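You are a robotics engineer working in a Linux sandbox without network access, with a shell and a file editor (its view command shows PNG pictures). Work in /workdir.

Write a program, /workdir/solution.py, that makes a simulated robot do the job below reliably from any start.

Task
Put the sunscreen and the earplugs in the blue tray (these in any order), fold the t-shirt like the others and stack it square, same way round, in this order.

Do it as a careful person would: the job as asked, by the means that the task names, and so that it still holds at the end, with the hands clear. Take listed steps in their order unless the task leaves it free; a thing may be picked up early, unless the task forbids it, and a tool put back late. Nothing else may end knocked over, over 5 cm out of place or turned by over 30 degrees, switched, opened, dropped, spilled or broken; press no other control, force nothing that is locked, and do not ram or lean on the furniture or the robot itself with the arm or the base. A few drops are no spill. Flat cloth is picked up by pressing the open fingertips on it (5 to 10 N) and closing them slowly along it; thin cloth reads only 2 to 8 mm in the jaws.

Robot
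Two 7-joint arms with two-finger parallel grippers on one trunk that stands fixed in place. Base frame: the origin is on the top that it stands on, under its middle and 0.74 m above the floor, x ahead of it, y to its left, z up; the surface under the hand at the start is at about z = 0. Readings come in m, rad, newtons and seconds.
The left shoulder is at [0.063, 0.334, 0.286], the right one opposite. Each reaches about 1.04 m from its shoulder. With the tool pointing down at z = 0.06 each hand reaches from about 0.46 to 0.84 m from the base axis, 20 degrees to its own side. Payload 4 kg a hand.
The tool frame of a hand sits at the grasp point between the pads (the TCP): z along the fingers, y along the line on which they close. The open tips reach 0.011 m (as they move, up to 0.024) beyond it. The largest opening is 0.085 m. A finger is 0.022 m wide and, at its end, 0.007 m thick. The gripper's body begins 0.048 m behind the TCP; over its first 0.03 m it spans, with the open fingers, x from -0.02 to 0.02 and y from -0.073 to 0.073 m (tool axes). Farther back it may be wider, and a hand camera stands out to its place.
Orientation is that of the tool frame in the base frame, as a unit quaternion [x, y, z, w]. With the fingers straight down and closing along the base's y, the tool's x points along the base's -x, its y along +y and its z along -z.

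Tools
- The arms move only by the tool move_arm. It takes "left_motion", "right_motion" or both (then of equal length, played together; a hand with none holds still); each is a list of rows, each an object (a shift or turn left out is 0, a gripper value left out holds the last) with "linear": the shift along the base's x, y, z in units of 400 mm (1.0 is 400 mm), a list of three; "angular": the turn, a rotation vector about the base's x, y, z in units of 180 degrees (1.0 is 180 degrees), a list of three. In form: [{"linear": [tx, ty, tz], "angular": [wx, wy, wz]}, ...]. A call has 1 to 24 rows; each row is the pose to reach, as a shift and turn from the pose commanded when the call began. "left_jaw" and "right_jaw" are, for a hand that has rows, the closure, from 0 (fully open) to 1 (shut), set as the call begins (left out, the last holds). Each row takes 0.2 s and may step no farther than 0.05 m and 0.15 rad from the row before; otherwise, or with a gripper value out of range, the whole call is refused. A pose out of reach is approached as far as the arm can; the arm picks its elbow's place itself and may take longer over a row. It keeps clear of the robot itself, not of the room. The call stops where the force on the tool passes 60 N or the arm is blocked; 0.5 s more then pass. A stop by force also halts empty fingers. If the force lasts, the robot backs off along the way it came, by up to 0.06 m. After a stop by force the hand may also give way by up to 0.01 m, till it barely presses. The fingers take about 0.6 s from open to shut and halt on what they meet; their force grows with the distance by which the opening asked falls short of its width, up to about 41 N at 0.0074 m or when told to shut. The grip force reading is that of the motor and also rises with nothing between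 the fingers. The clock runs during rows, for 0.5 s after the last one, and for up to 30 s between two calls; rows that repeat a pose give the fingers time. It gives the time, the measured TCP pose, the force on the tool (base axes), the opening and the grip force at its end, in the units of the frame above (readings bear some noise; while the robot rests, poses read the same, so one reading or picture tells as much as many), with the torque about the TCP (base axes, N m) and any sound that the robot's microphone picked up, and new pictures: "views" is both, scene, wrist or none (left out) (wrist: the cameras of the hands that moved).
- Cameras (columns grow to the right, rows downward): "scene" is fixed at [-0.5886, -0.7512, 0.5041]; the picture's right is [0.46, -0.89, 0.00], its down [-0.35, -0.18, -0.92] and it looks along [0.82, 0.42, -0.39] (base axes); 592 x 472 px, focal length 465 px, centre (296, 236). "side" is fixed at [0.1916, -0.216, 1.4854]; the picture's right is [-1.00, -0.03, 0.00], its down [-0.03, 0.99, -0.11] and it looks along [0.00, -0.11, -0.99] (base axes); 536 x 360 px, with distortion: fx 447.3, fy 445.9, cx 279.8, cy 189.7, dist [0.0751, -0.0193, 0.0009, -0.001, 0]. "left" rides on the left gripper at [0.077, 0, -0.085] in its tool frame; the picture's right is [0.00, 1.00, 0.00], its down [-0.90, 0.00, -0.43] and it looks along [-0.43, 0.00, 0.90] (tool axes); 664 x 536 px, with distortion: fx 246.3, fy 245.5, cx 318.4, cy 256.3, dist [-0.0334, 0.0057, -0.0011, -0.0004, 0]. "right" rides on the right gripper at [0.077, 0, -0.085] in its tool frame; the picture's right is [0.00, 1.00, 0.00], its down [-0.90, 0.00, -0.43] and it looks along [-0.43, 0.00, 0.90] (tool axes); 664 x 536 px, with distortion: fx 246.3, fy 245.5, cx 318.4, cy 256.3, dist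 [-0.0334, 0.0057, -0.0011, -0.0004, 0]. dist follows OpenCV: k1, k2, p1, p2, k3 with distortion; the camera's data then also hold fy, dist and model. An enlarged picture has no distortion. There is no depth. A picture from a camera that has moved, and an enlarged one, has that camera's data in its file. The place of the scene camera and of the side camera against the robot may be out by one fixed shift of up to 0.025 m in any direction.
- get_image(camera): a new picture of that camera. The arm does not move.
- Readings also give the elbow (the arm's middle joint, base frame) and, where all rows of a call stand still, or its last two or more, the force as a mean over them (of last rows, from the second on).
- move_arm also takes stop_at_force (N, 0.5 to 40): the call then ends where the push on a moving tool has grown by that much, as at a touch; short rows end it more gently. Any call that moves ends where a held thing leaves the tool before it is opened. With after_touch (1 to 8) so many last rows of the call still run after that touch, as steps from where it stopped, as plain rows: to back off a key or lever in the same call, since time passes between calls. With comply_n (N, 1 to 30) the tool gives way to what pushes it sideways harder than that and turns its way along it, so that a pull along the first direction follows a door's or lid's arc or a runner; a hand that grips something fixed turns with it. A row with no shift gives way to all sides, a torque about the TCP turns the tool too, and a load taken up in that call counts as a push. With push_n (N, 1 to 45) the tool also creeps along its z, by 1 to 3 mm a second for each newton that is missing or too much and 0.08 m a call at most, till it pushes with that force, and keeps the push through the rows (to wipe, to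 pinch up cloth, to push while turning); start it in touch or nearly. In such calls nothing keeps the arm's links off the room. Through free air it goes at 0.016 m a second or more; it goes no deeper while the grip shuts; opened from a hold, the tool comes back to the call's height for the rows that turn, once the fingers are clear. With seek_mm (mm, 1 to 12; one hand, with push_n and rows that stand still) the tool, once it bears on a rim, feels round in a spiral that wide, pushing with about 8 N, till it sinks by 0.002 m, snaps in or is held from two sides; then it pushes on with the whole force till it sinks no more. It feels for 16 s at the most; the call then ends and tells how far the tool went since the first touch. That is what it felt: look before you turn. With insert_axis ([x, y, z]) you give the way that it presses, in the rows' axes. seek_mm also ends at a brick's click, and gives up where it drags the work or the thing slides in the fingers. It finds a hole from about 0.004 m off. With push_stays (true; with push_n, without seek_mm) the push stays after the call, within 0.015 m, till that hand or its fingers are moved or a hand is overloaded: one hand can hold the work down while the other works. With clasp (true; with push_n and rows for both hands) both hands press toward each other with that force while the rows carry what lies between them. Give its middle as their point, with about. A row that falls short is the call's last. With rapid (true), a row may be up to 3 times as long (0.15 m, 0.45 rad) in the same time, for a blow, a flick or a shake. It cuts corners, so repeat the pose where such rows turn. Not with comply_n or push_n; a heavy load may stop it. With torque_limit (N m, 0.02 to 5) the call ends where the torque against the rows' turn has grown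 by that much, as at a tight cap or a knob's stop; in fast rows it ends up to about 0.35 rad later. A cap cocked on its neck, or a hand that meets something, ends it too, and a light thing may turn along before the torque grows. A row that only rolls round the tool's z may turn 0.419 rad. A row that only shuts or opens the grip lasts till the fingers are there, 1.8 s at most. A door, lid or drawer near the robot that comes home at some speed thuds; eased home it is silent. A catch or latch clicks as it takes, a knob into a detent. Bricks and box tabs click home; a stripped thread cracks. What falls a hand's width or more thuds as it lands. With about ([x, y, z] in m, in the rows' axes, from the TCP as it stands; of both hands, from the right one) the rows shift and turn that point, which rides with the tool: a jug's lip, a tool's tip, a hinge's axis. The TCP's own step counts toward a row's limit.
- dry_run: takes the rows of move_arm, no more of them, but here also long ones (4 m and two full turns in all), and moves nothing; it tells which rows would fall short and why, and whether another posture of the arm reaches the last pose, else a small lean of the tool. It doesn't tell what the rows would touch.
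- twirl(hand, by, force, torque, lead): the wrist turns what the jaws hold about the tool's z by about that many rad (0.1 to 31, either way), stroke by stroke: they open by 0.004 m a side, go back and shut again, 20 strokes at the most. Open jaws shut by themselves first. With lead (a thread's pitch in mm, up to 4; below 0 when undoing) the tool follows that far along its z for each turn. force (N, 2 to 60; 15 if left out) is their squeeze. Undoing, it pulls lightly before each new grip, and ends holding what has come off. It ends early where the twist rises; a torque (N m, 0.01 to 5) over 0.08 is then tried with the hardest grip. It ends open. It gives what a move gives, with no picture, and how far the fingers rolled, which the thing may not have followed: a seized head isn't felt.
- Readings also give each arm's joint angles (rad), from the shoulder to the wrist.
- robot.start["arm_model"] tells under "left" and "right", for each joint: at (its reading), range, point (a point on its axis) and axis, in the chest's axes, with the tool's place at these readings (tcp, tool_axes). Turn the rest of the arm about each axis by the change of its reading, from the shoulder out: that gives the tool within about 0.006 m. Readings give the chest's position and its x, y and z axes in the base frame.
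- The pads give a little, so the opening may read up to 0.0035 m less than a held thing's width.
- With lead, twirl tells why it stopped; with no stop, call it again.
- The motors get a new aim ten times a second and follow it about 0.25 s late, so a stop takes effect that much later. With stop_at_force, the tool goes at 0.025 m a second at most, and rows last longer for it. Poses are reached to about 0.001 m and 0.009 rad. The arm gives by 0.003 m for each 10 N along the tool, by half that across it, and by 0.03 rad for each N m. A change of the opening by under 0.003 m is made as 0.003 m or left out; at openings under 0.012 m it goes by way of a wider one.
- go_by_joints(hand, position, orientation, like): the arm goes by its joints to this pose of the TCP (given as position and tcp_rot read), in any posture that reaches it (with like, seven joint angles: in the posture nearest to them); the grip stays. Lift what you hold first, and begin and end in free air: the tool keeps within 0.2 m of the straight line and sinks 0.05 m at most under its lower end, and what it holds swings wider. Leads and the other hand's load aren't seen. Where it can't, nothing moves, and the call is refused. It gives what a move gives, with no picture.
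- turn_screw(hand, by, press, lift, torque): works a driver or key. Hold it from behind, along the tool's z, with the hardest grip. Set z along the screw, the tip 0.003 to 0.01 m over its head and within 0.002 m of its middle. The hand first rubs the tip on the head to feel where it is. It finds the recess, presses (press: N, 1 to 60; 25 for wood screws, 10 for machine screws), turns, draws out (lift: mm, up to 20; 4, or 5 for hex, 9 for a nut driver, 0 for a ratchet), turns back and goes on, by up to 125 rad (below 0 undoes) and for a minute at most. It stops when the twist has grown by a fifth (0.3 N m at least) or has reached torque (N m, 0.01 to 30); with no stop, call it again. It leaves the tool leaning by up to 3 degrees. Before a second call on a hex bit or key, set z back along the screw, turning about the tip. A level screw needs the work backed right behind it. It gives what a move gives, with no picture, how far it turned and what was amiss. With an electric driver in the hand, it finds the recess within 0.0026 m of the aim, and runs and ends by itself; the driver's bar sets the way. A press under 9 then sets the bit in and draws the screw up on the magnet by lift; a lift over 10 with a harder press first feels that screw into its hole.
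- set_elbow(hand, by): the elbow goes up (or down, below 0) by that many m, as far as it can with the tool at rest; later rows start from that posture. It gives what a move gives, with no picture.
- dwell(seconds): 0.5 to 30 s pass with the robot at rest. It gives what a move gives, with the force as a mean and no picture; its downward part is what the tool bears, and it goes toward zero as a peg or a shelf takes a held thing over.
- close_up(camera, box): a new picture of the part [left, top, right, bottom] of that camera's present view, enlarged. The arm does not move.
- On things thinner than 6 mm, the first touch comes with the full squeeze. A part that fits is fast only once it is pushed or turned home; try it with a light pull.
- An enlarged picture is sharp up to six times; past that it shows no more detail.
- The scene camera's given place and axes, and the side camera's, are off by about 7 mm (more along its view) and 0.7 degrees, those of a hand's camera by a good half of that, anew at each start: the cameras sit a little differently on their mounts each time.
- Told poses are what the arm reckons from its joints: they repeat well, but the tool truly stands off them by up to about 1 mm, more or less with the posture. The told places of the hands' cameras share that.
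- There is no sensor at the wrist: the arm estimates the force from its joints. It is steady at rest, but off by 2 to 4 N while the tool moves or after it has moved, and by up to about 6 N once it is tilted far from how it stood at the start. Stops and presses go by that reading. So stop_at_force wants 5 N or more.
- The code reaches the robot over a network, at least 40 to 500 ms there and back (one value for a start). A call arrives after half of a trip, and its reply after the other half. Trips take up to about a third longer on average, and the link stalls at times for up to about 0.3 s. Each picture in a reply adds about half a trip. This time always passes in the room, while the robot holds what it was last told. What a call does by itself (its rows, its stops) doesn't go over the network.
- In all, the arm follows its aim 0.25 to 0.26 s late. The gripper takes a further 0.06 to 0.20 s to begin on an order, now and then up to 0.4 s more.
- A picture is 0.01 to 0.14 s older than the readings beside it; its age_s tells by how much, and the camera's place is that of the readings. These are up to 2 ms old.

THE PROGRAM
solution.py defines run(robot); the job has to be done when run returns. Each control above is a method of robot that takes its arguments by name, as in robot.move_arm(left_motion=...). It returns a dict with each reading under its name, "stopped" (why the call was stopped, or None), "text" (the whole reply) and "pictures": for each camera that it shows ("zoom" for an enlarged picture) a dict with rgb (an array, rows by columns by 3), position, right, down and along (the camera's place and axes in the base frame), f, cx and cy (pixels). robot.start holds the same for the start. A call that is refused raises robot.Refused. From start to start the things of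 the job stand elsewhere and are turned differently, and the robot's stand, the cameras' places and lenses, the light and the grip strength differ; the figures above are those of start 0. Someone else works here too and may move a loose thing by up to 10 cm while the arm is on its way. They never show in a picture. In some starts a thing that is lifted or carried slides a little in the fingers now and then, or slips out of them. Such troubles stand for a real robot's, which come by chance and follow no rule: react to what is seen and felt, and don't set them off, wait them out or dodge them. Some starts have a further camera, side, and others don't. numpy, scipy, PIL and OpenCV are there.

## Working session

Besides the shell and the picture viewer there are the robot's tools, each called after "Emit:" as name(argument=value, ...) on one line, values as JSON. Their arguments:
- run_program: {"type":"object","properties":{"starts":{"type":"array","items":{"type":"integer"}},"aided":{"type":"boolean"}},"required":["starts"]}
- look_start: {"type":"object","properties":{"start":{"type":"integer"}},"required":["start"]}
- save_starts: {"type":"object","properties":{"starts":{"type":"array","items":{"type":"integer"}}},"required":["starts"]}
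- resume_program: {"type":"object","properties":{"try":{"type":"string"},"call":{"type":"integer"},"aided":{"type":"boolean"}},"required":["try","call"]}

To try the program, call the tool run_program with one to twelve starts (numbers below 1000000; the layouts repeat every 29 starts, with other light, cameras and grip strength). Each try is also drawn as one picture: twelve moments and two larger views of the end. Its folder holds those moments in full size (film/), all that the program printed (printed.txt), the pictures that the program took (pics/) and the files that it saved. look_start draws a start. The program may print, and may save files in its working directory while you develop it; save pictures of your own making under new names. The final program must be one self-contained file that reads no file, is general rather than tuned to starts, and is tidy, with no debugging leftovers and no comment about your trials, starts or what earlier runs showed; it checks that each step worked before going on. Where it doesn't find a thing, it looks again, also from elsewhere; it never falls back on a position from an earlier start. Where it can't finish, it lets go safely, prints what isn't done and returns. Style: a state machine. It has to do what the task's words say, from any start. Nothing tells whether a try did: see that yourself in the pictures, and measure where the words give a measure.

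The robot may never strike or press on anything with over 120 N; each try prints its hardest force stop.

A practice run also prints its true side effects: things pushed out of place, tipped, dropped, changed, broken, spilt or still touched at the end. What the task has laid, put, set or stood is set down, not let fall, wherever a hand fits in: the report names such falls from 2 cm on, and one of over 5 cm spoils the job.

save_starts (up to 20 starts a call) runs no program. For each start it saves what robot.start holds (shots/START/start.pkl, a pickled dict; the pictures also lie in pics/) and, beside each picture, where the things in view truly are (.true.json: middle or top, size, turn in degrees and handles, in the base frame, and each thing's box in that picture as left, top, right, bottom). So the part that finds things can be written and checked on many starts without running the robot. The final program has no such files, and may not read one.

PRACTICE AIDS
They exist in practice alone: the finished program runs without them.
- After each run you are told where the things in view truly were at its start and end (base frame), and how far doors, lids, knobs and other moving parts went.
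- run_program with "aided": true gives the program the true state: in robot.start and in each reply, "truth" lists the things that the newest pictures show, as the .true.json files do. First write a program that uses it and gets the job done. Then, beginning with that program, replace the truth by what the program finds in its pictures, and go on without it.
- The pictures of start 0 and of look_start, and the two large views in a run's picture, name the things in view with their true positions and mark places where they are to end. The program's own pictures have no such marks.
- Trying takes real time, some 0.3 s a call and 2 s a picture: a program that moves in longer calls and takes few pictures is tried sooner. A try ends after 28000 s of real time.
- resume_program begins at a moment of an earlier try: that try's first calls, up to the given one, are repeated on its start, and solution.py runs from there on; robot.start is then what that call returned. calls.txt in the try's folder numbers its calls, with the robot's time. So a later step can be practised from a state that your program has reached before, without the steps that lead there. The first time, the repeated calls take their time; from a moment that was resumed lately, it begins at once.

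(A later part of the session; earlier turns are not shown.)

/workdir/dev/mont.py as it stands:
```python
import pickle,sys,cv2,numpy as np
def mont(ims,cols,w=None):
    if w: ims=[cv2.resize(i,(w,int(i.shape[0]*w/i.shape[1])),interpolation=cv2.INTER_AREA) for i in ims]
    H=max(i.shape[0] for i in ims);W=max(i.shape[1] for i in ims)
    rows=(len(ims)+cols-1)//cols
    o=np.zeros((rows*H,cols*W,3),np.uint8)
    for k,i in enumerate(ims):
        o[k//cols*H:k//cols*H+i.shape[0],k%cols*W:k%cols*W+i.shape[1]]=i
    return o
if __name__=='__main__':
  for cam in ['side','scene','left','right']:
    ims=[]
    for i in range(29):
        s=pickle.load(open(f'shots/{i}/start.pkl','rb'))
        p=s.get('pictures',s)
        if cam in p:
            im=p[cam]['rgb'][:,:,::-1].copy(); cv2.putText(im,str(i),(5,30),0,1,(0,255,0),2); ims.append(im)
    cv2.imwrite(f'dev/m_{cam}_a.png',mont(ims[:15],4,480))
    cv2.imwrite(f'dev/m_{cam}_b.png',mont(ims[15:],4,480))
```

View /workdir/dev/o.png

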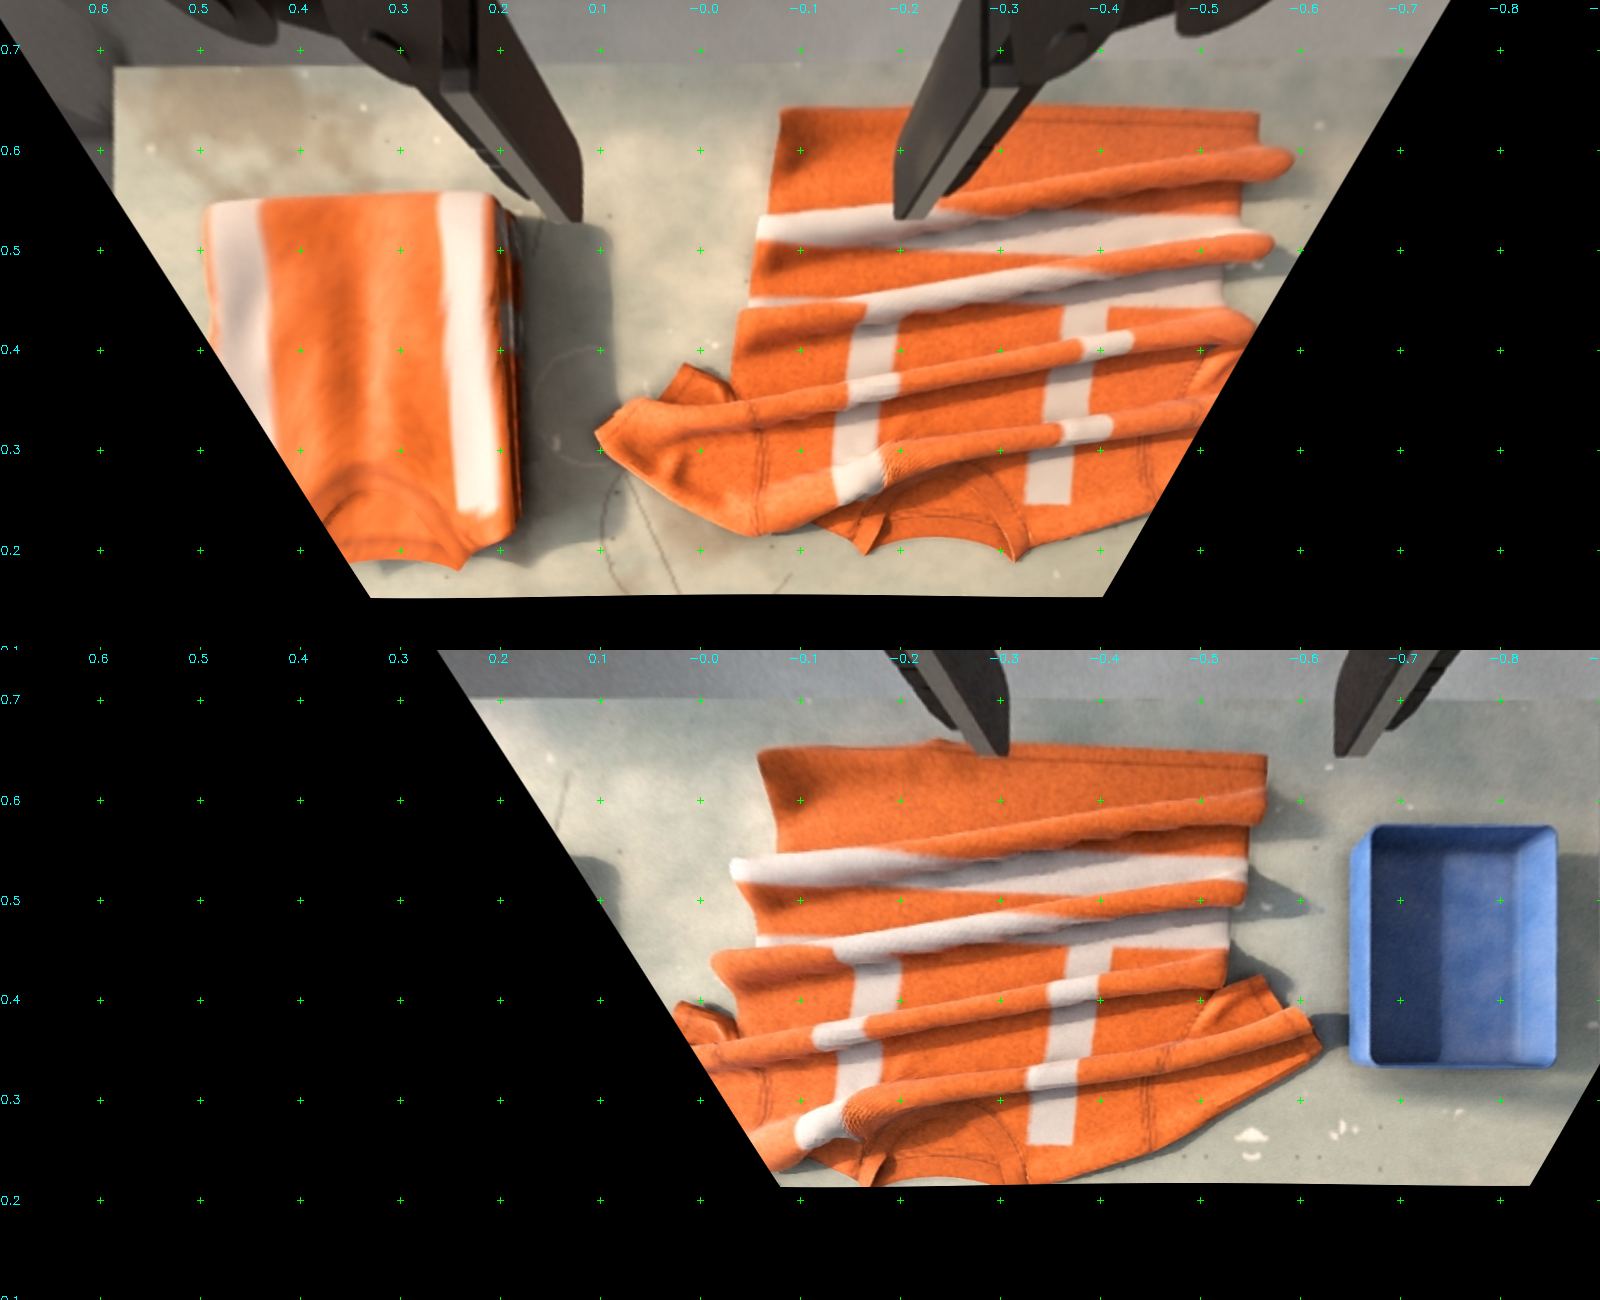

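View /workdir/dev/m_side_b.png

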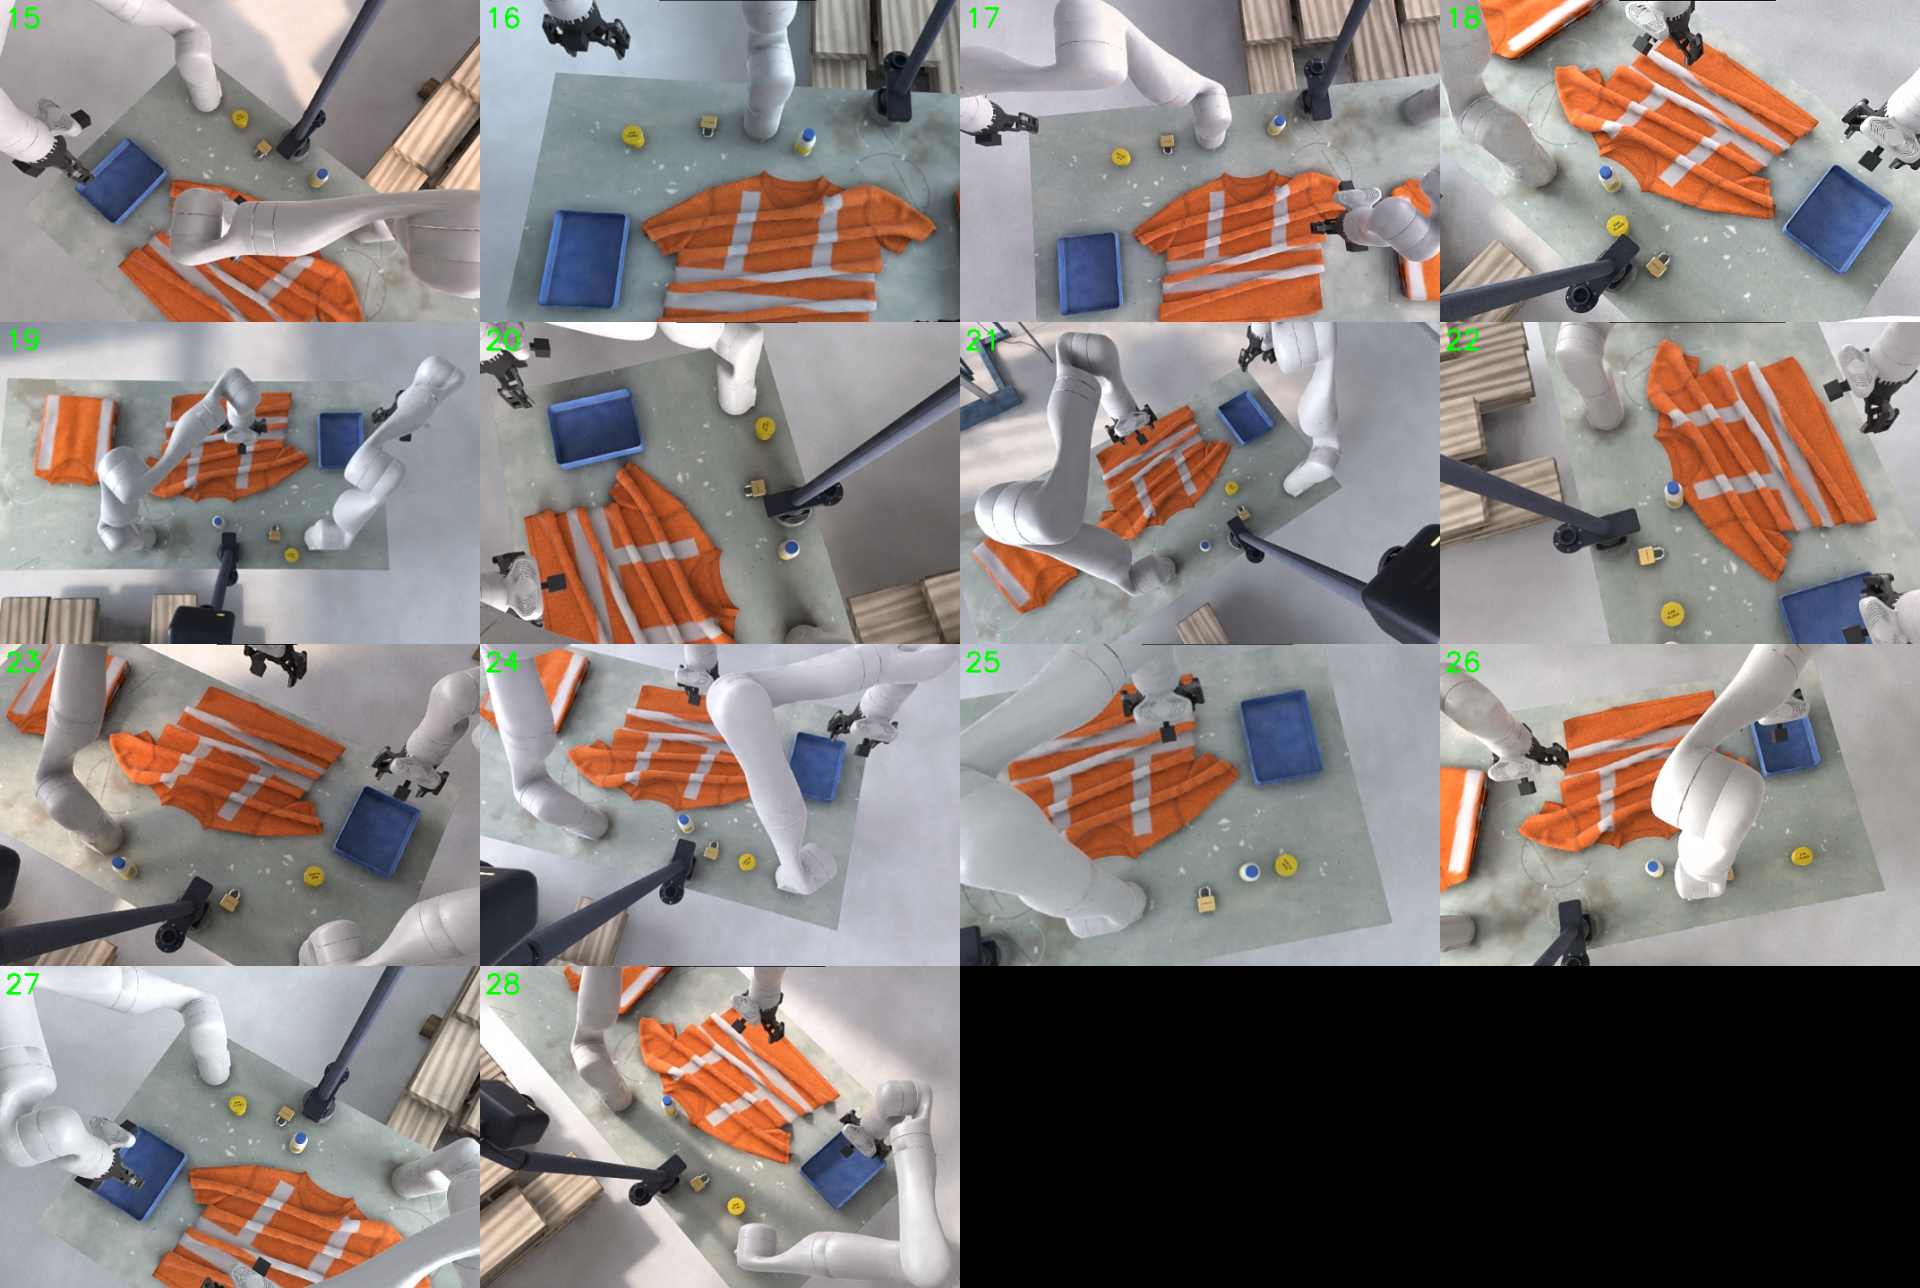

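```bash
cd /workdir; cat > dev/lib0.py <<'E'
import numpy as np, time
from scipy.spatial.transform import Rotation as Rot, Slerp
DOWN=Rot.from_quat([0,1,0,0])
def down(yaw=0.0,lean=0.0,toward=0.0):
    """fingers down, turned by yaw (deg), tips leaning by lean (deg) toward azimuth"""
    a=np.radians(toward)
    return Rot.from_rotvec(np.radians(lean)*np.array([np.sin(a),-np.cos(a),0]))*Rot.from_euler('z',yaw,degrees=True)*DOWN
H=('left','right')
class Rig:
    def __init__(s,robot):
        s.robot=robot; s.r=robot.start; s.cmd={}; s.sync(); s.t0=time.time(); s.n=0
    def sync(s,hands=H):
        for h in hands: s.cmd[h]=(np.array(s.r[h+'_position'],float),Rot.from_quat(s.r[h+'_tcp_rot']))
    def pos(s,h): return np.array(s.r[h+'_position'],float)
    def log(s,tag=''):
        r=s.r
        print(f"[{s.n} t={r['t']:.1f} w={time.time()-s.t0:.0f}] {tag}",*(f"| {h[0]} {np.round(r[h+'_position'],3).tolist()} F{np.round(r[h+'_contact_force'],1).tolist()} o{r[h+'_opening']*1000:.1f} g{r[h+'_gripper_force']:.0f}" for h in H), r['stopped'] or '',flush=True)
    def rows(s,poses,jaw=None,tag='',**kw):
        a={}
        for h,ps in poses.items():
            p0,R0=s.cmd[h]
            a[h+'_motion']=[{'linear':((np.asarray(p)-p0)/0.4).tolist(),'angular':((R*R0.inv()).as_rotvec()/np.pi).tolist()} for p,R in ps]
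        for h,j in (jaw or {}).items(): a[h+'_jaw']=float(j)
        s.r=s.robot.move_arm(**a,**kw); s.n+=1
        for h,ps in poses.items():
            s.cmd[h]=(np.asarray(ps[-1][0],float),ps[-1][1])
            if s.r['stopped'] or 'push_n' in kw or np.linalg.norm(s.pos(h)-s.cmd[h][0])>0.006:
                s.sync([h])
        s.log(tag)
        return s.r
    def path(s,ways,step=0.04,ang=0.13,jaw=None,tag='',**kw):
        """ways: hand -> list of (p,R or None), equal length"""
        n=len(next(iter(ways.values()))); out={h:[] for h in ways}; cur={h:s.cmd[h] for h in ways}
        for k in range(n):
            nxt={h:(np.asarray(w[k][0],float),w[k][1] if w[k][1] is not None else cur[h][1]) for h,w in ways.items()}
            m=max(1,*[int(np.ceil(max(np.linalg.norm(nxt[h][0]-cur[h][0])/step,(nxt[h][1]*cur[h][1].inv()).magnitude()/ang))) for h in ways])
            for h in ways:
                rv=(nxt[h][1]*cur[h][1].inv()).as_rotvec()
                for i in range(1,m+1):
                    out[h].append((cur[h][0]+(nxt[h][0]-cur[h][0])*i/m,Rot.from_rotvec(rv*i/m)*cur[h][1]))
            cur=nxt
        N=len(next(iter(out.values())))
        views=kw.pop('views',None)
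        for i in range(0,N,24):
            k=dict(kw)
            if views and i+24>=N: k['views']=views
            s.rows({h:o[i:i+24] for h,o in out.items()},jaw=jaw if i==0 else None,tag=tag,**k)
            if s.r['stopped']: break
        return s.r
    def go(s,left=None,right=None,**kw):
        return s.path({h:[w] for h,w in (('left',left),('right',right)) if w is not None},**kw)
    def still(s,hands,n=1,**kw):
        return s.rows({h:[s.cmd[h]]*n for h in hands},**kw)
    def pic(s,*cams):
        out=[]
        for c in cams:
            r=s.robot.get_image(camera=c); s.n+=1; out.append(r['pictures'][c]); s.last=r
        return out
def shirt_truth(r):
    t=r.get('truth')
    if isinstance(t,dict): t=t.get('things',t)
    for x in t or []:
        if x['name']=='orange t-shirt': return x
E
cat > solution.py <<'E'
import sys; sys.path.insert(0,'/workdir/dev')
from lib0 import *
def run(robot):
    g=Rig(robot)
    T=shirt_truth(robot.start); print(T)
    hr,hl=[np.array(c) for c in T['own_corners'][:2]]
    u=(hl-hr); u[2]=0; u/=np.linalg.norm(u); v=np.array([u[1],-u[0],0])
    yaw=np.degrees(np.arctan2(v[1],v[0]))
    pr=hr+u*0.095-v*0.02; pl=hl-u*0.095-v*0.02
    R=down(yaw)
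    z=np.array([0,0,1.])
    pr[2]=pl[2]=0
    g.go(left=(pl+z*0.1,R),right=(pr+z*0.1,R),jaw={'left':0.55,'right':0.55},tag='above',views='wrist')
    g.go(left=(pl+z*0.035,R),right=(pr+z*0.035,R),tag='near')
    r=g.still(H,8,push_n=7,tag='press',views='wrist'); print(r['text'])
    for j in (0.7,0.85,1.0):
        r=g.still(H,2,push_n=7,jaw={'left':j,'right':j},tag='close')
    print(r['text'])
    g.pic('left','right')
    g.go(left=(pl+z*0.12,R),right=(pr+z*0.12,R),step=0.025,tag='lift',views='both')
    print(shirt_truth(g.r))
    g.go(left=(pl+z*0.45-v*0.08,R),right=(pr+z*0.45-v*0.08,R),tag='lift',views='both')
    print(shirt_truth(g.r))
    g.go(left=(pl+z*0.72-v*0.15,down(yaw,60,yaw)),right=(pr+z*0.72-v*0.15,down(yaw,60,yaw)),tag='lift',views='both')
    g.pic('side')
    print(shirt_truth(g.r))
E
```

```text
(no output)
```

Emit:
run_program(starts=[19], aided=true)

```text
start 19: the program ran to its end; ended at 29 s after 12 calls; force stops 0; side effects: site tee is still touched; picture: runs/004_start19/film.png
truly, at the start (base frame, m): sunscreen middle [0.114, 0.041, 0.056], turned 114.0 degrees; blue tray top [0.44, -0.43, 0.004], turned 90.0 degrees; earplugs middle [-0.006, -0.23, 0.023], turned -112.0 degrees; orange t-shirt middle [0.413, 0.034, 0.011], its own corners (two of the hem, then the upper outer ends) [[0.65, -0.242, 0.002], [0.612, 0.234, 0.001], [0.286, 0.397, 0.009], [0.34, -0.291, 0.001]], the middle of its top edge [0.215, 0.062, 0.002], 65% lying open; blue tray middle [0.44, -0.43, 0.02], turned 90.0 degrees
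truly, at the end (base frame, m): sunscreen middle [0.114, 0.041, 0.056], turned 114.0 degrees; earplugs middle [-0.006, -0.23, 0.023], turned -112.0 degrees; orange t-shirt middle [0.492, -0.022, 0.358], its own corners (two of the hem, then the upper outer ends) [[0.552, -0.129, 0.713], [0.534, 0.089, 0.647], [0.536, 0.119, 0.161], [0.523, -0.176, 0.142]], the middle of its top edge [0.502, -0.035, 0.038], 12% lying open
8] o12.2 g2 
[6 t=18.5 w=153] close | l [0.601, 0.135, 0.026] F[1.0, -0.9, 6.9] o5.3 g3 | r [0.624, -0.147, 0.026] F[-0.4, 1.2, 8.2] o3.4 g5 
t: 18.5
left_position: [0.6012, 0.1352, 0.0265]
left_tcp_rot: [-0.039, 0.999, -0.001, 0.003]
left_contact_force: [1.0, -0.9, 6.9]
left_mean force: [0.72, -0.98, 6.93]
left_moment: [-0.25, -0.05, -0.03]
left_opening: 0.0053
left_gripper_force: 2.8
left_joint angles: [0.401, 0.92, 0.11, 1.361, -0.113, 0.86, 2.801]
left_elbow: [0.371, 0.204, 0.5401]
right_position: [0.6241, -0.1469, 0.0264]
right_tcp_rot: [-0.041, 0.999, 0.001, 0.002]
right_contact_force: [-0.4, 1.2, 8.2]
right_mean force: [0.5, 1.97, 7.23]
right_moment: [-0.03, 0.09, 0.18]
right_opening: 0.0034
right_gripper_force: 5.4
right_joint angles: [0.611, 1.016, 0.607, 1.292, -0.609, 1.014, -2.967]
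right_elbow: [0.358, -0.1291, 0.504]
left joints allow a turn about the tool's z of: [1.047, -6.283]
right joints allow a turn about the tool's z of: [0.349, -6.283]
chest position: [-0.0, 0.0001, 0.2857]
chest axes: [[1.0, 0.0, 0.0003], [0.0, 1.0, 0.0], [-0.0003, 0.0, 1.0]]
[9 t=21.3 w=182] lift | l [0.598, 0.14, 0.116] F[-0.6, -0.5, 0.4] o4.9 g3 | r [0.621, -0.15, 0.115] F[-0.7, 3.1, -1.5] o3.0 g5 
{'name': 'orange t-shirt', 'centre': [0.415, 0.034, 0.019], 'corners': [[0.236, 0.319, 0.009], [0.359, -0.309, 0.004], [0.681, -0.152, 0.038], [0.308, 0.412, 0.005]], 'top_z': 0.107, 'own_corners': [[0.681, -0.152, 0.038], [0.628, 0.156, 0.004], [0.286, 0.397, 0.009], [0.34, -0.291, 0.001]], 'lies_open': 0.63, 'neck': [0.215, 0.062, 0.002]}
[10 t=24.4 w=209] lift | l [0.518, 0.133, 0.446] F[0.3, -2.3, 0.4] o4.9 g2 | r [0.541, -0.157, 0.443] F[0.4, 3.0, -1.0] o3.0 g5 
{'name': 'orange t-shirt', 'centre': [0.435, 0.024, 0.131], 'corners': [[0.202, 0.131, 0.005], [0.362, -0.312, 0.004], [0.588, -0.133, 0.387], [0.409, 0.376, 0.003]], 'top_z': 0.437, 'own_corners': [[0.591, -0.121, 0.384], [0.563, 0.142, 0.332], [0.383, 0.367, 0.01], [0.342, -0.294, 0.001]], 'lies_open': 0.51, 'neck': [0.218, 0.054, 0.002]}
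[11 t=27.6 w=236] lift | l [0.448, 0.127, 0.716] F[-0.2, 0.6, -1.7] o2.3 g21 | r [0.472, -0.161, 0.721] F[-1.8, 5.7, -4.0] o3.0 g5 
{'name': 'orange t-shirt', 'centre': [0.488, -0.025, 0.359], 'corners': [[0.42, -0.235, 0.145], [0.565, -0.195, 0.717], [0.492, 0.204, 0.153], [0.481, 0.205, 0.149]], 'top_z': 0.742, 'own_corners': [[0.565, -0.195, 0.717], [0.533, 0.089, 0.647], [0.518, 0.108, 0.161], [0.497, -0.233, 0.145]], 'lies_open': 0.13, 'neck': [0.49, -0.004, 0.045]}
```

```bash
cd /workdir; ls -R runs/004_start19; cat runs/004_start19/calls.txt | cut -c1-200; head -c 3500 runs/004_start19/printed.txt
```

```text
runs/004_start19:
calls.txt
film
film.png
pics
printed.txt
solution.py

runs/004_start19/film:
00_0s.png
01_6s.png
02_6s.png
03_12s.png
04_18s.png
05_18s.png
06_21s.png
07_21s.png
08_24s.png
09_28s.png
10_28s.png
11_29s.png

runs/004_start19/pics:
000_left.json
000_left.png
000_right.json
000_right.png
000_scene.json
000_scene.png
000_side.json
000_side.png
001_left.json
001_left.png
001_right.json
001_right.png
004_left.json
004_left.png
004_right.json
004_right.png
010_left.json
010_left.png
011_right.json
011_right.png
012_left.json
012_left.png
012_right.json
012_right.png
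012_scene.json
012_scene.png
013_left.json
013_left.png
013_right.json
013_right.png
013_scene.json
013_scene.png
014_left.json
014_left.png
014_right.json
014_right.png
014_scene.json
014_scene.png
015_side.json
015_side.png
1 3.9 s move_arm
2 6.2 s move_arm
3 8.7 s move_arm
4 10.7 s move_arm
5 12.3 s move_arm
6 18.5 s move_arm
7 18.8 s get_image
8 19.3 s get_image
9 21.3 s move_arm
10 24.4 s move_arm
11 27.6 s move_arm
12 28.6 s get_image
{'name': 'orange t-shirt', 'centre': [0.413, 0.034, 0.011], 'corners': [[0.286, 0.397, 0.009], [0.349, -0.3, 0.002], [0.65, -0.242, 0.002], [0.616, 0.241, 0.026]], 'top_z': 0.04, 'own_corners': [[0.65, -0.242, 0.002], [0.612, 0.234, 0.001], [0.286, 0.397, 0.009], [0.34, -0.291, 0.001]], 'lies_open': 0.65, 'neck': [0.215, 0.062, 0.002]}
[1 t=3.9 w=6] above | l [0.599, 0.137, 0.101] F[0.3, 0.2, 0.0] o38.4 g0 | r [0.622, -0.15, 0.101] F[0.2, 1.7, -1.8] o38.4 g0 
[2 t=6.2 w=16] near | l [0.6, 0.138, 0.035] F[0.3, -0.7, -0.8] o38.4 g0 | r [0.622, -0.149, 0.036] F[-1.1, 0.6, 1.4] o38.4 g0 
[3 t=8.7 w=38] press | l [0.6, 0.137, 0.025] F[-1.3, 0.8, 6.9] o38.8 g1 | r [0.623, -0.148, 0.025] F[-1.2, 0.2, 7.1] o38.8 g0 
t: 8.7
left_position: [0.5999, 0.1366, 0.025]
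left_tcp_rot: [-0.039, 0.999, 0.0, 0.0]
left_contact_force: [-1.3, 0.8, 6.9]
left_mean force: [0.15, 0.14, 3.54]
left_moment: [-0.18, 0.03, 0.01]
left_opening: 0.0388
left_gripper_force: 0.8
left_joint angles: [0.4, 0.923, 0.112, 1.363, -0.117, 0.864, 2.808]
left_elbow: [0.371, 0.2041, 0.5392]
right_position: [0.6229, -0.148, 0.025]
right_tcp_rot: [-0.037, 0.999, 0.002, 0.001]
right_contact_force: [-1.2, 0.2, 7.1]
right_mean force: [-0.8, -0.01, 3.94]
right_moment: [-0.05, -0.01, 0.14]
right_opening: 0.0388
right_gripper_force: 0.3
right_joint angles: [0.609, 1.016, 0.606, 1.299, -0.613, 1.011, -2.969]
right_elbow: [0.3588, -0.1301, 0.5039]
left joints allow a turn about the tool's z of: [1.047, -6.283]
right joints allow a turn about the tool's z of: [0.349, -6.283]
chest position: [-0.0, 0.0001, 0.2857]
chest axes: [[1.0, 0.0, 0.0002], [0.0, 1.0, 0.0], [-0.0002, 0.0, 1.0]]
[4 t=10.7 w=60] close | l [0.601, 0.136, 0.026] F[-0.7, -0.7, 6.6] o23.6 g2 | r [0.624, -0.148, 0.026] F[-0.5, 2.0, 7.2] o23.6 g2 
[5 t=12.3 w=81] close | l [0.601, 0.136, 0.026] F[-0.3, 0.1, 5.9] o12.9 g2 | r [0.624, -0.147, 0.026] F[-0.5, 2.2, 7.8] o12.2 g2 
[6 t=18.5 w=153] close | l [0.601, 0.135, 0.026] F[1.0, -0.9, 6.9] o5.3 g3 | r [0.624, -0.147, 0.026] F[-0.4, 1.2, 8.2] o3.4 g5 
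t: 18.5
left_position: [0.6012, 0.1352, 0.0265]
left_tcp_rot: [-0.039, 0.999, -0.001, 0.003]
left_contact_force: [1.0, -0.9, 6.9]
left_mean force: [0.72, -0.98, 6.93]
left_moment: [-0.25, -0.05, -0.03]
left_opening: 0.0053
left_gripper_force: 2.8
left_joint angles: [0.401, 0.92, 0.11, 1.361, -0.113, 0.86, 2.801]
left_elbow: [0.371, 0.204, 0.5401]
right_position: [0.6241, -0.1469, 0.0264]
right_tcp_rot: [-0.041, 0.999, 0.001, 0.002]
right_contact_force: [-0.4, 1.2, 8.2]
right_mean force: [0.5, 1.97, 7.23]
right_moment: [-0.03, 0.09, 0.18]
right_opening: 0.0034
right_gripper_force: 5.4
right_joint angles: [0.611, 1.016, 0.607, 1.292, -0.609, 1.014, -2.967]
right_elbow: [0.358, -0.1291, 0.504]
left joints allow a turn about the tool's z of: [1.047, -6.283]
right joints allow a turn about the tool's z of: [0.349, -6.283]
chest position: [-0.0, 0.0001, 0.2857]
chest axes: [[1.0, 0.0, 0.0003], [0.0, 1.0, 0.0], [-0.0003, 0.0, 1.0]]
[9 t=21.3 w=182] lift | l [0.598, 0.14, 0.116] F[-0.6, -0.5, 0.4] o4.9 g3 | r [0.621, -0.15, 0.115] F[-0.7, 3.1, -1.5] o3.0 g5 
{'name': 'orange t-shirt', 'centre': [0.415, 0.034, 0.019], 'corners': [[0.236, 0.319, 0.009], [0.359, -0.309, 0.004], [0.681, -0.152, 0.038], [0.308, 0.412, 0.005]], 'top_z': 0.107, 'own_corners': [[0.681, -0.152, 0.038], [0.628, 0.156, 0.004], [0.286, 0.397, 0.009], [0.34, -0.291, 0.001]], 'lies_open': 0.63, 'neck': [0.215, 0.062, 0.002]}
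[10 t=24.4 w=209] lift | l [0.518, 0.133, 0.446]
```

View /workdir/runs/004_start19/film.png

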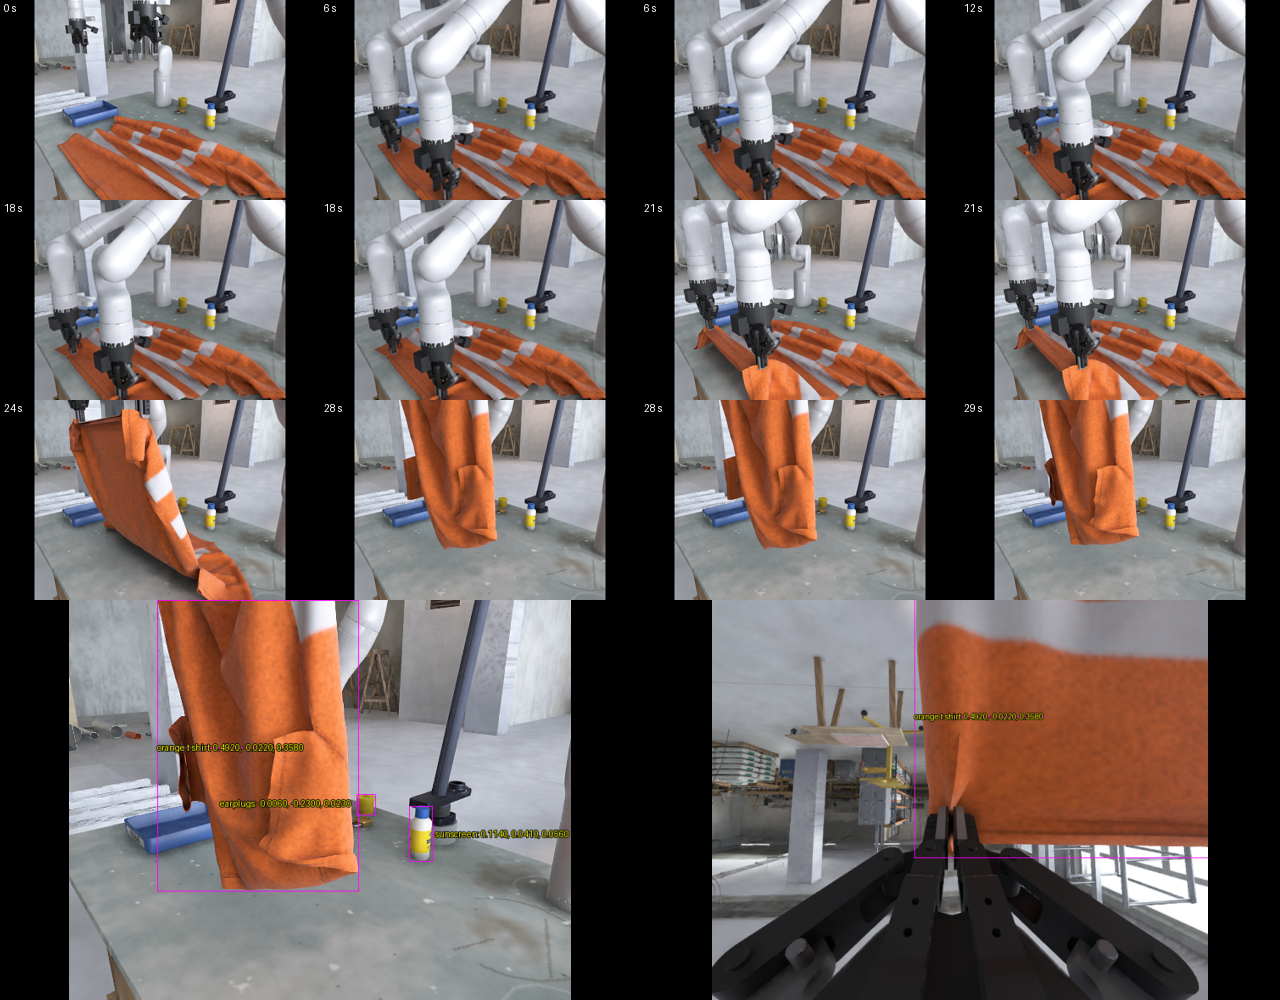

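```bash
cd /workdir; cat > dev/mm.py <<'E'
import sys,cv2,glob,os
sys.path.insert(0,'/workdir/dev')
from mont import mont
# usage: mm.py cols width files...
cols,w=int(sys.argv[1]),int(sys.argv[2]); ims=[]
for f in sys.argv[3:]:
    im=cv2.imread(f); im=cv2.resize(im,(w,int(im.shape[0]*w/im.shape[1])),interpolation=cv2.INTER_AREA)
    cv2.putText(im,'/'.join(f.split('/')[-3::2])[:40],(5,15),0,0.45,(0,255,0),1); ims.append(im)
cv2.imwrite('/workdir/dev/o.png',mont(ims,cols))
E
cd runs/004_start19/pics; python3 ../../../dev/mm.py 3 600 004_left.png 010_left.png 011_right.png 012_right.png 012_scene.png 013_scene.png 013_left.png 014_scene.png 015_side.png
```

```text
(no output)
```

View /workdir/dev/o.png

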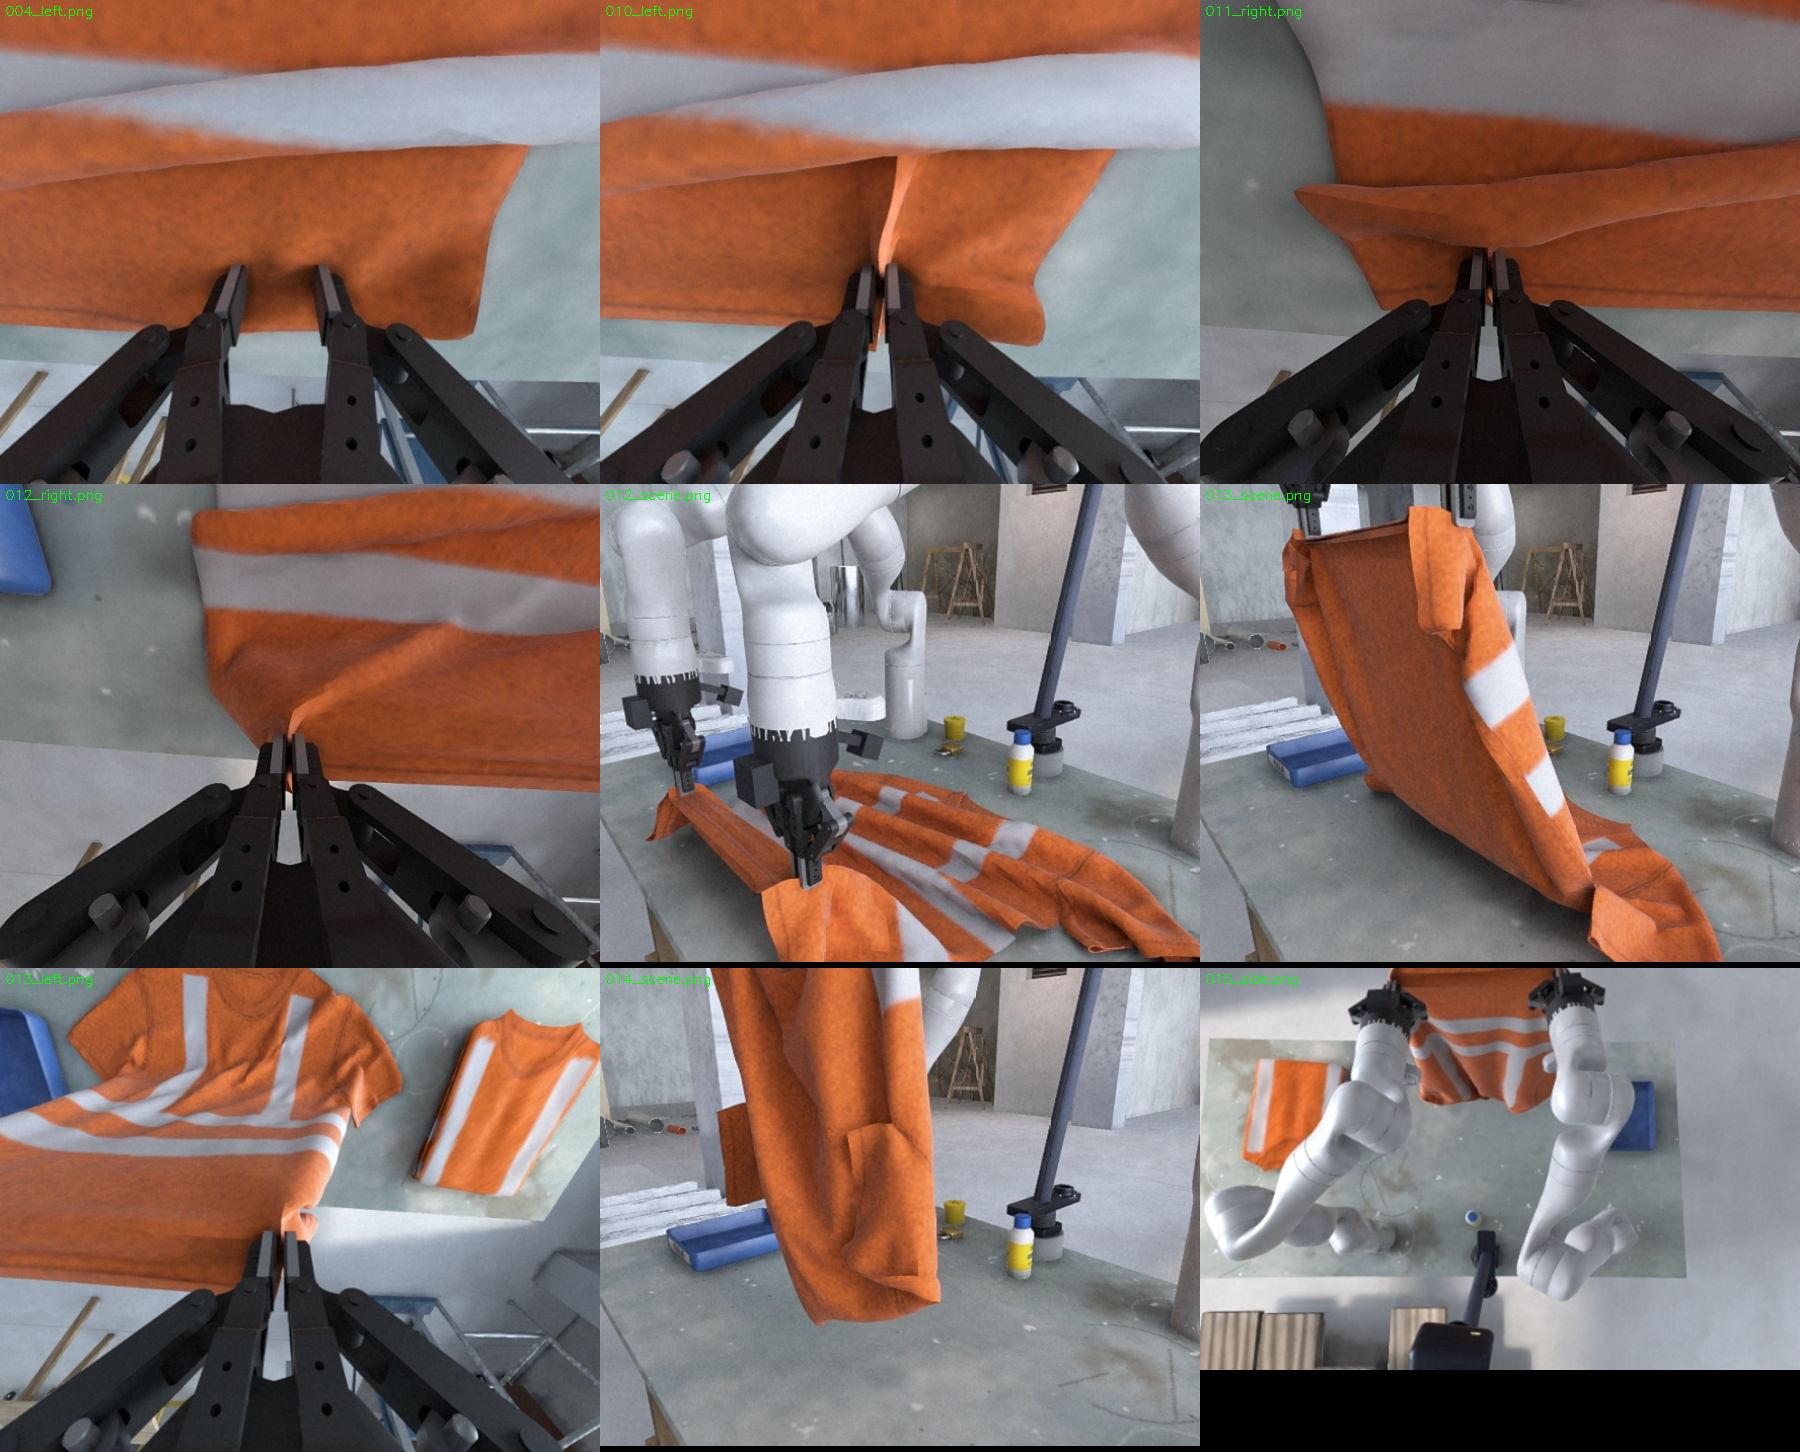

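```bash
which gcc g++ cc clang tcc rustc go gfortran as ld make; python3 --version; pip list 2>/dev/null; lscpu | head -30
```

```text
Python 3.13.15which: no gcc in (/usr/local/sbin:/usr/local/bin:/usr/sbin:/usr/bin:/sbin:/bin)
which: no g++ in (/usr/local/sbin:/usr/local/bin:/usr/sbin:/usr/bin:/sbin:/bin)
which: no cc in (/usr/local/sbin:/usr/local/bin:/usr/sbin:/usr/bin:/sbin:/bin)
which: no clang in (/usr/local/sbin:/usr/local/bin:/usr/sbin:/usr/bin:/sbin:/bin)
which: no tcc in (/usr/local/sbin:/usr/local/bin:/usr/sbin:/usr/bin:/sbin:/bin)
which: no rustc in (/usr/local/sbin:/usr/local/bin:/usr/sbin:/usr/bin:/sbin:/bin)
which: no go in (/usr/local/sbin:/usr/local/bin:/usr/sbin:/usr/bin:/sbin:/bin)
which: no gfortran in (/usr/local/sbin:/usr/local/bin:/usr/sbin:/usr/bin:/sbin:/bin)
which: no as in (/usr/local/sbin:/usr/local/bin:/usr/sbin:/usr/bin:/sbin:/bin)
which: no ld in (/usr/local/sbin:/usr/local/bin:/usr/sbin:/usr/bin:/sbin:/bin)
which: no make in (/usr/local/sbin:/usr/local/bin:/usr/sbin:/usr/bin:/sbin:/bin)
bash: lscpu: command not found
```

```bash
cd /workdir; cat >> dev/lib0.py <<'E'
SH={'left':np.array([0.06,0.33,0.286]),'right':np.array([0.06,-0.33,0.286])}
WR=0.3095
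Z=np.array([0,0,1.])
def V(*a): return np.array(a,float)
def unit(v): return v/np.linalg.norm(v)
def pose(h,p,yaw,lean=0.0,toward=0.0,lo=0.29,hi=0.70):
    """tool orientation nearest the wanted one that keeps the wrist inside the arm's comfortable shell"""
    p=np.asarray(p,float); R=down(yaw,lean,toward); z=R.apply(Z)
    d=p-SH[h]; D=np.linalg.norm(d); e=d/D
    w=np.linalg.norm(d-WR*z); t=np.clip(w,lo,hi)
    if t!=w:
        c=np.clip((D*D+WR*WR-t*t)/(2*D*WR),-1,1)
        a=np.arccos(np.clip(z@e,-1,1))-np.arccos(c)
        R=Rot.from_rotvec(unit(np.cross(z,e))*a)*R
    return p,R
def variant(name):
    import os
    for i in range(100):
        try: os.close(os.open(f'/workdir/dev/lock_{name}_{i}',os.O_CREAT|os.O_EXCL)); print('variant',i,'wall',time.strftime('%H:%M:%S')); return i
        except FileExistsError: pass
def lookpose(h,cam,yaw):
    """tool pose that puts the hand's camera at cam, looking straight down"""
    R=down(yaw,25.5,yaw+180)
    return np.asarray(cam,float)-R.apply([0.077,0,-0.085]),R
E
cat > solution.py <<'E'
import sys; sys.path.insert(0,'/workdir/dev')
from lib0 import *
def pinch(g,hands,force=7):
    g.still(hands,4,push_n=force,tag='press')
    g.still(hands,1,push_n=force,jaw={h:1.0 for h in hands},tag='close')
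def run(robot):
    k=variant('e2')
    g=Rig(robot)
    T=shirt_truth(robot.start)
    hr,hl=[np.array(c)*[1,1,0] for c in T['own_corners'][:2]]; neck=np.array(T['neck'])*[1,1,0]
    u=unit(hl-hr); v=V(u[1],-u[0],0); yaw=np.degrees(np.arctan2(v[1],v[0]))
    c=0.05
    if k==2:
        g.go(left=lookpose('left',V(0.42,0.6,0.45),0),views='wrist'); print(g.r.get('truth'))
        g.go(left=pose('left',V(0.42,0.86,0.15),0),jaw={'left':1.0})
        g.go(left=pose('left',V(0.42,0.86,0.029),0),views='wrist')
        g.go(left=pose('left',V(0.42,0.68,0.029),0),step=0.015,stop_at_force=20,views='wrist')
        g.go(left=pose('left',g.pos('left')+V(0,0.03,0.1),0))
        g.go(left=lookpose('left',V(0.42,0.6,0.45),0),views='wrist'); print(g.r.get('truth'))
        return
    Hp=hr+u*0.097-v*0.016; Sp=neck-u*0.143+v*0.024
    g.go(left=pose('left',Hp+Z*0.09,yaw),right=pose('right',Sp+Z*0.09,yaw),jaw={'left':0.6,'right':0.6},tag='above',step=0.048,views='wrist')
    g.go(left=pose('left',Hp+Z*0.03,yaw),right=pose('right',Sp+Z*0.03,yaw),tag='near')
    pinch(g,H)
    m0=(Hp+Sp)/2; d0=np.linalg.norm(Hp-Sp); a0=np.degrees(np.arctan2(*(Hp-Sp)[1::-1]))
    def both(m,d,a,lean=0,ty=None):
        e=V(np.cos(np.radians(a)),np.sin(np.radians(a)),0)
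        ty=a if ty is None else ty
        return {'left':pose('left',m+e*d/2,ty,lean,0),'right':pose('right',m-e*d/2,ty,lean,0)}
    def seq(l,**kw): g.path({h:[w[h] for w in l] for h in H},**kw)
    seq([both(m0+Z*0.12,d0+0.03,a0,ty=yaw),both(V(m0[0]+0.03,c-0.05,0.35),d0+0.08,a0+15),both(V(0.5,c,0.52),0.54,45,15),both(V(0.56,c,0.54),0.58,70,30),both(V(0.6,c,0.54),0.60,90,35)],step=0.048,tag='lift',views='scene')
    print(shirt_truth(g.r))
    for d in (0.62,0.635):
        seq([both(V(0.6,c,0.54),d,90,35)]*2,tag=f'stretch {d}',views='scene'); print(shirt_truth(g.r))
    d=0.635
    if k==0:
        seq([both(V(0.74,c,0.52),d,90,50),both(V(0.72,c,0.44),d,90,45),both(V(0.60,c,0.37),d,90,35),both(V(0.44,c,0.2),d,90,20)],step=0.035,tag='lay',views='scene')
        seq([both(V(0.33,c,0.08),d,90,0),both(V(0.25,c,0.035),d,90,0)],step=0.03,tag='lay',views='scene')
    else:
        # long sheet's front faces the robot: lay its flap face down moving in, then the body face up moving out
        seq([both(V(0.60,c,0.51),d,90,35),both(V(0.48,c,0.40),d,90,20),both(V(0.36,c,0.315),d,90,0)],step=0.03,tag='lay',views='scene')
        seq([both(V(0.44,c,0.25),d,90,0),both(V(0.56,c,0.13),d,90,0),both(V(0.655,c,0.035),d,90,0)],step=0.025,tag='lay',views='scene')
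    g.still(H,1,jaw={'left':0.6,'right':0.6},tag='open')
    g.go(left=(g.pos('left')+V(0,0.03,0.1),None),right=(g.pos('right')+V(0,-0.03,0.1),None))
    g.go(left=lookpose('left',V(0.42,c+0.25,0.5),90),right=lookpose('right',V(0.42,c-0.2,0.5),90),step=0.048,views='both',jaw={'left':0,'right':0})
    print(shirt_truth(g.r))
E
```

```text
(no output)
```

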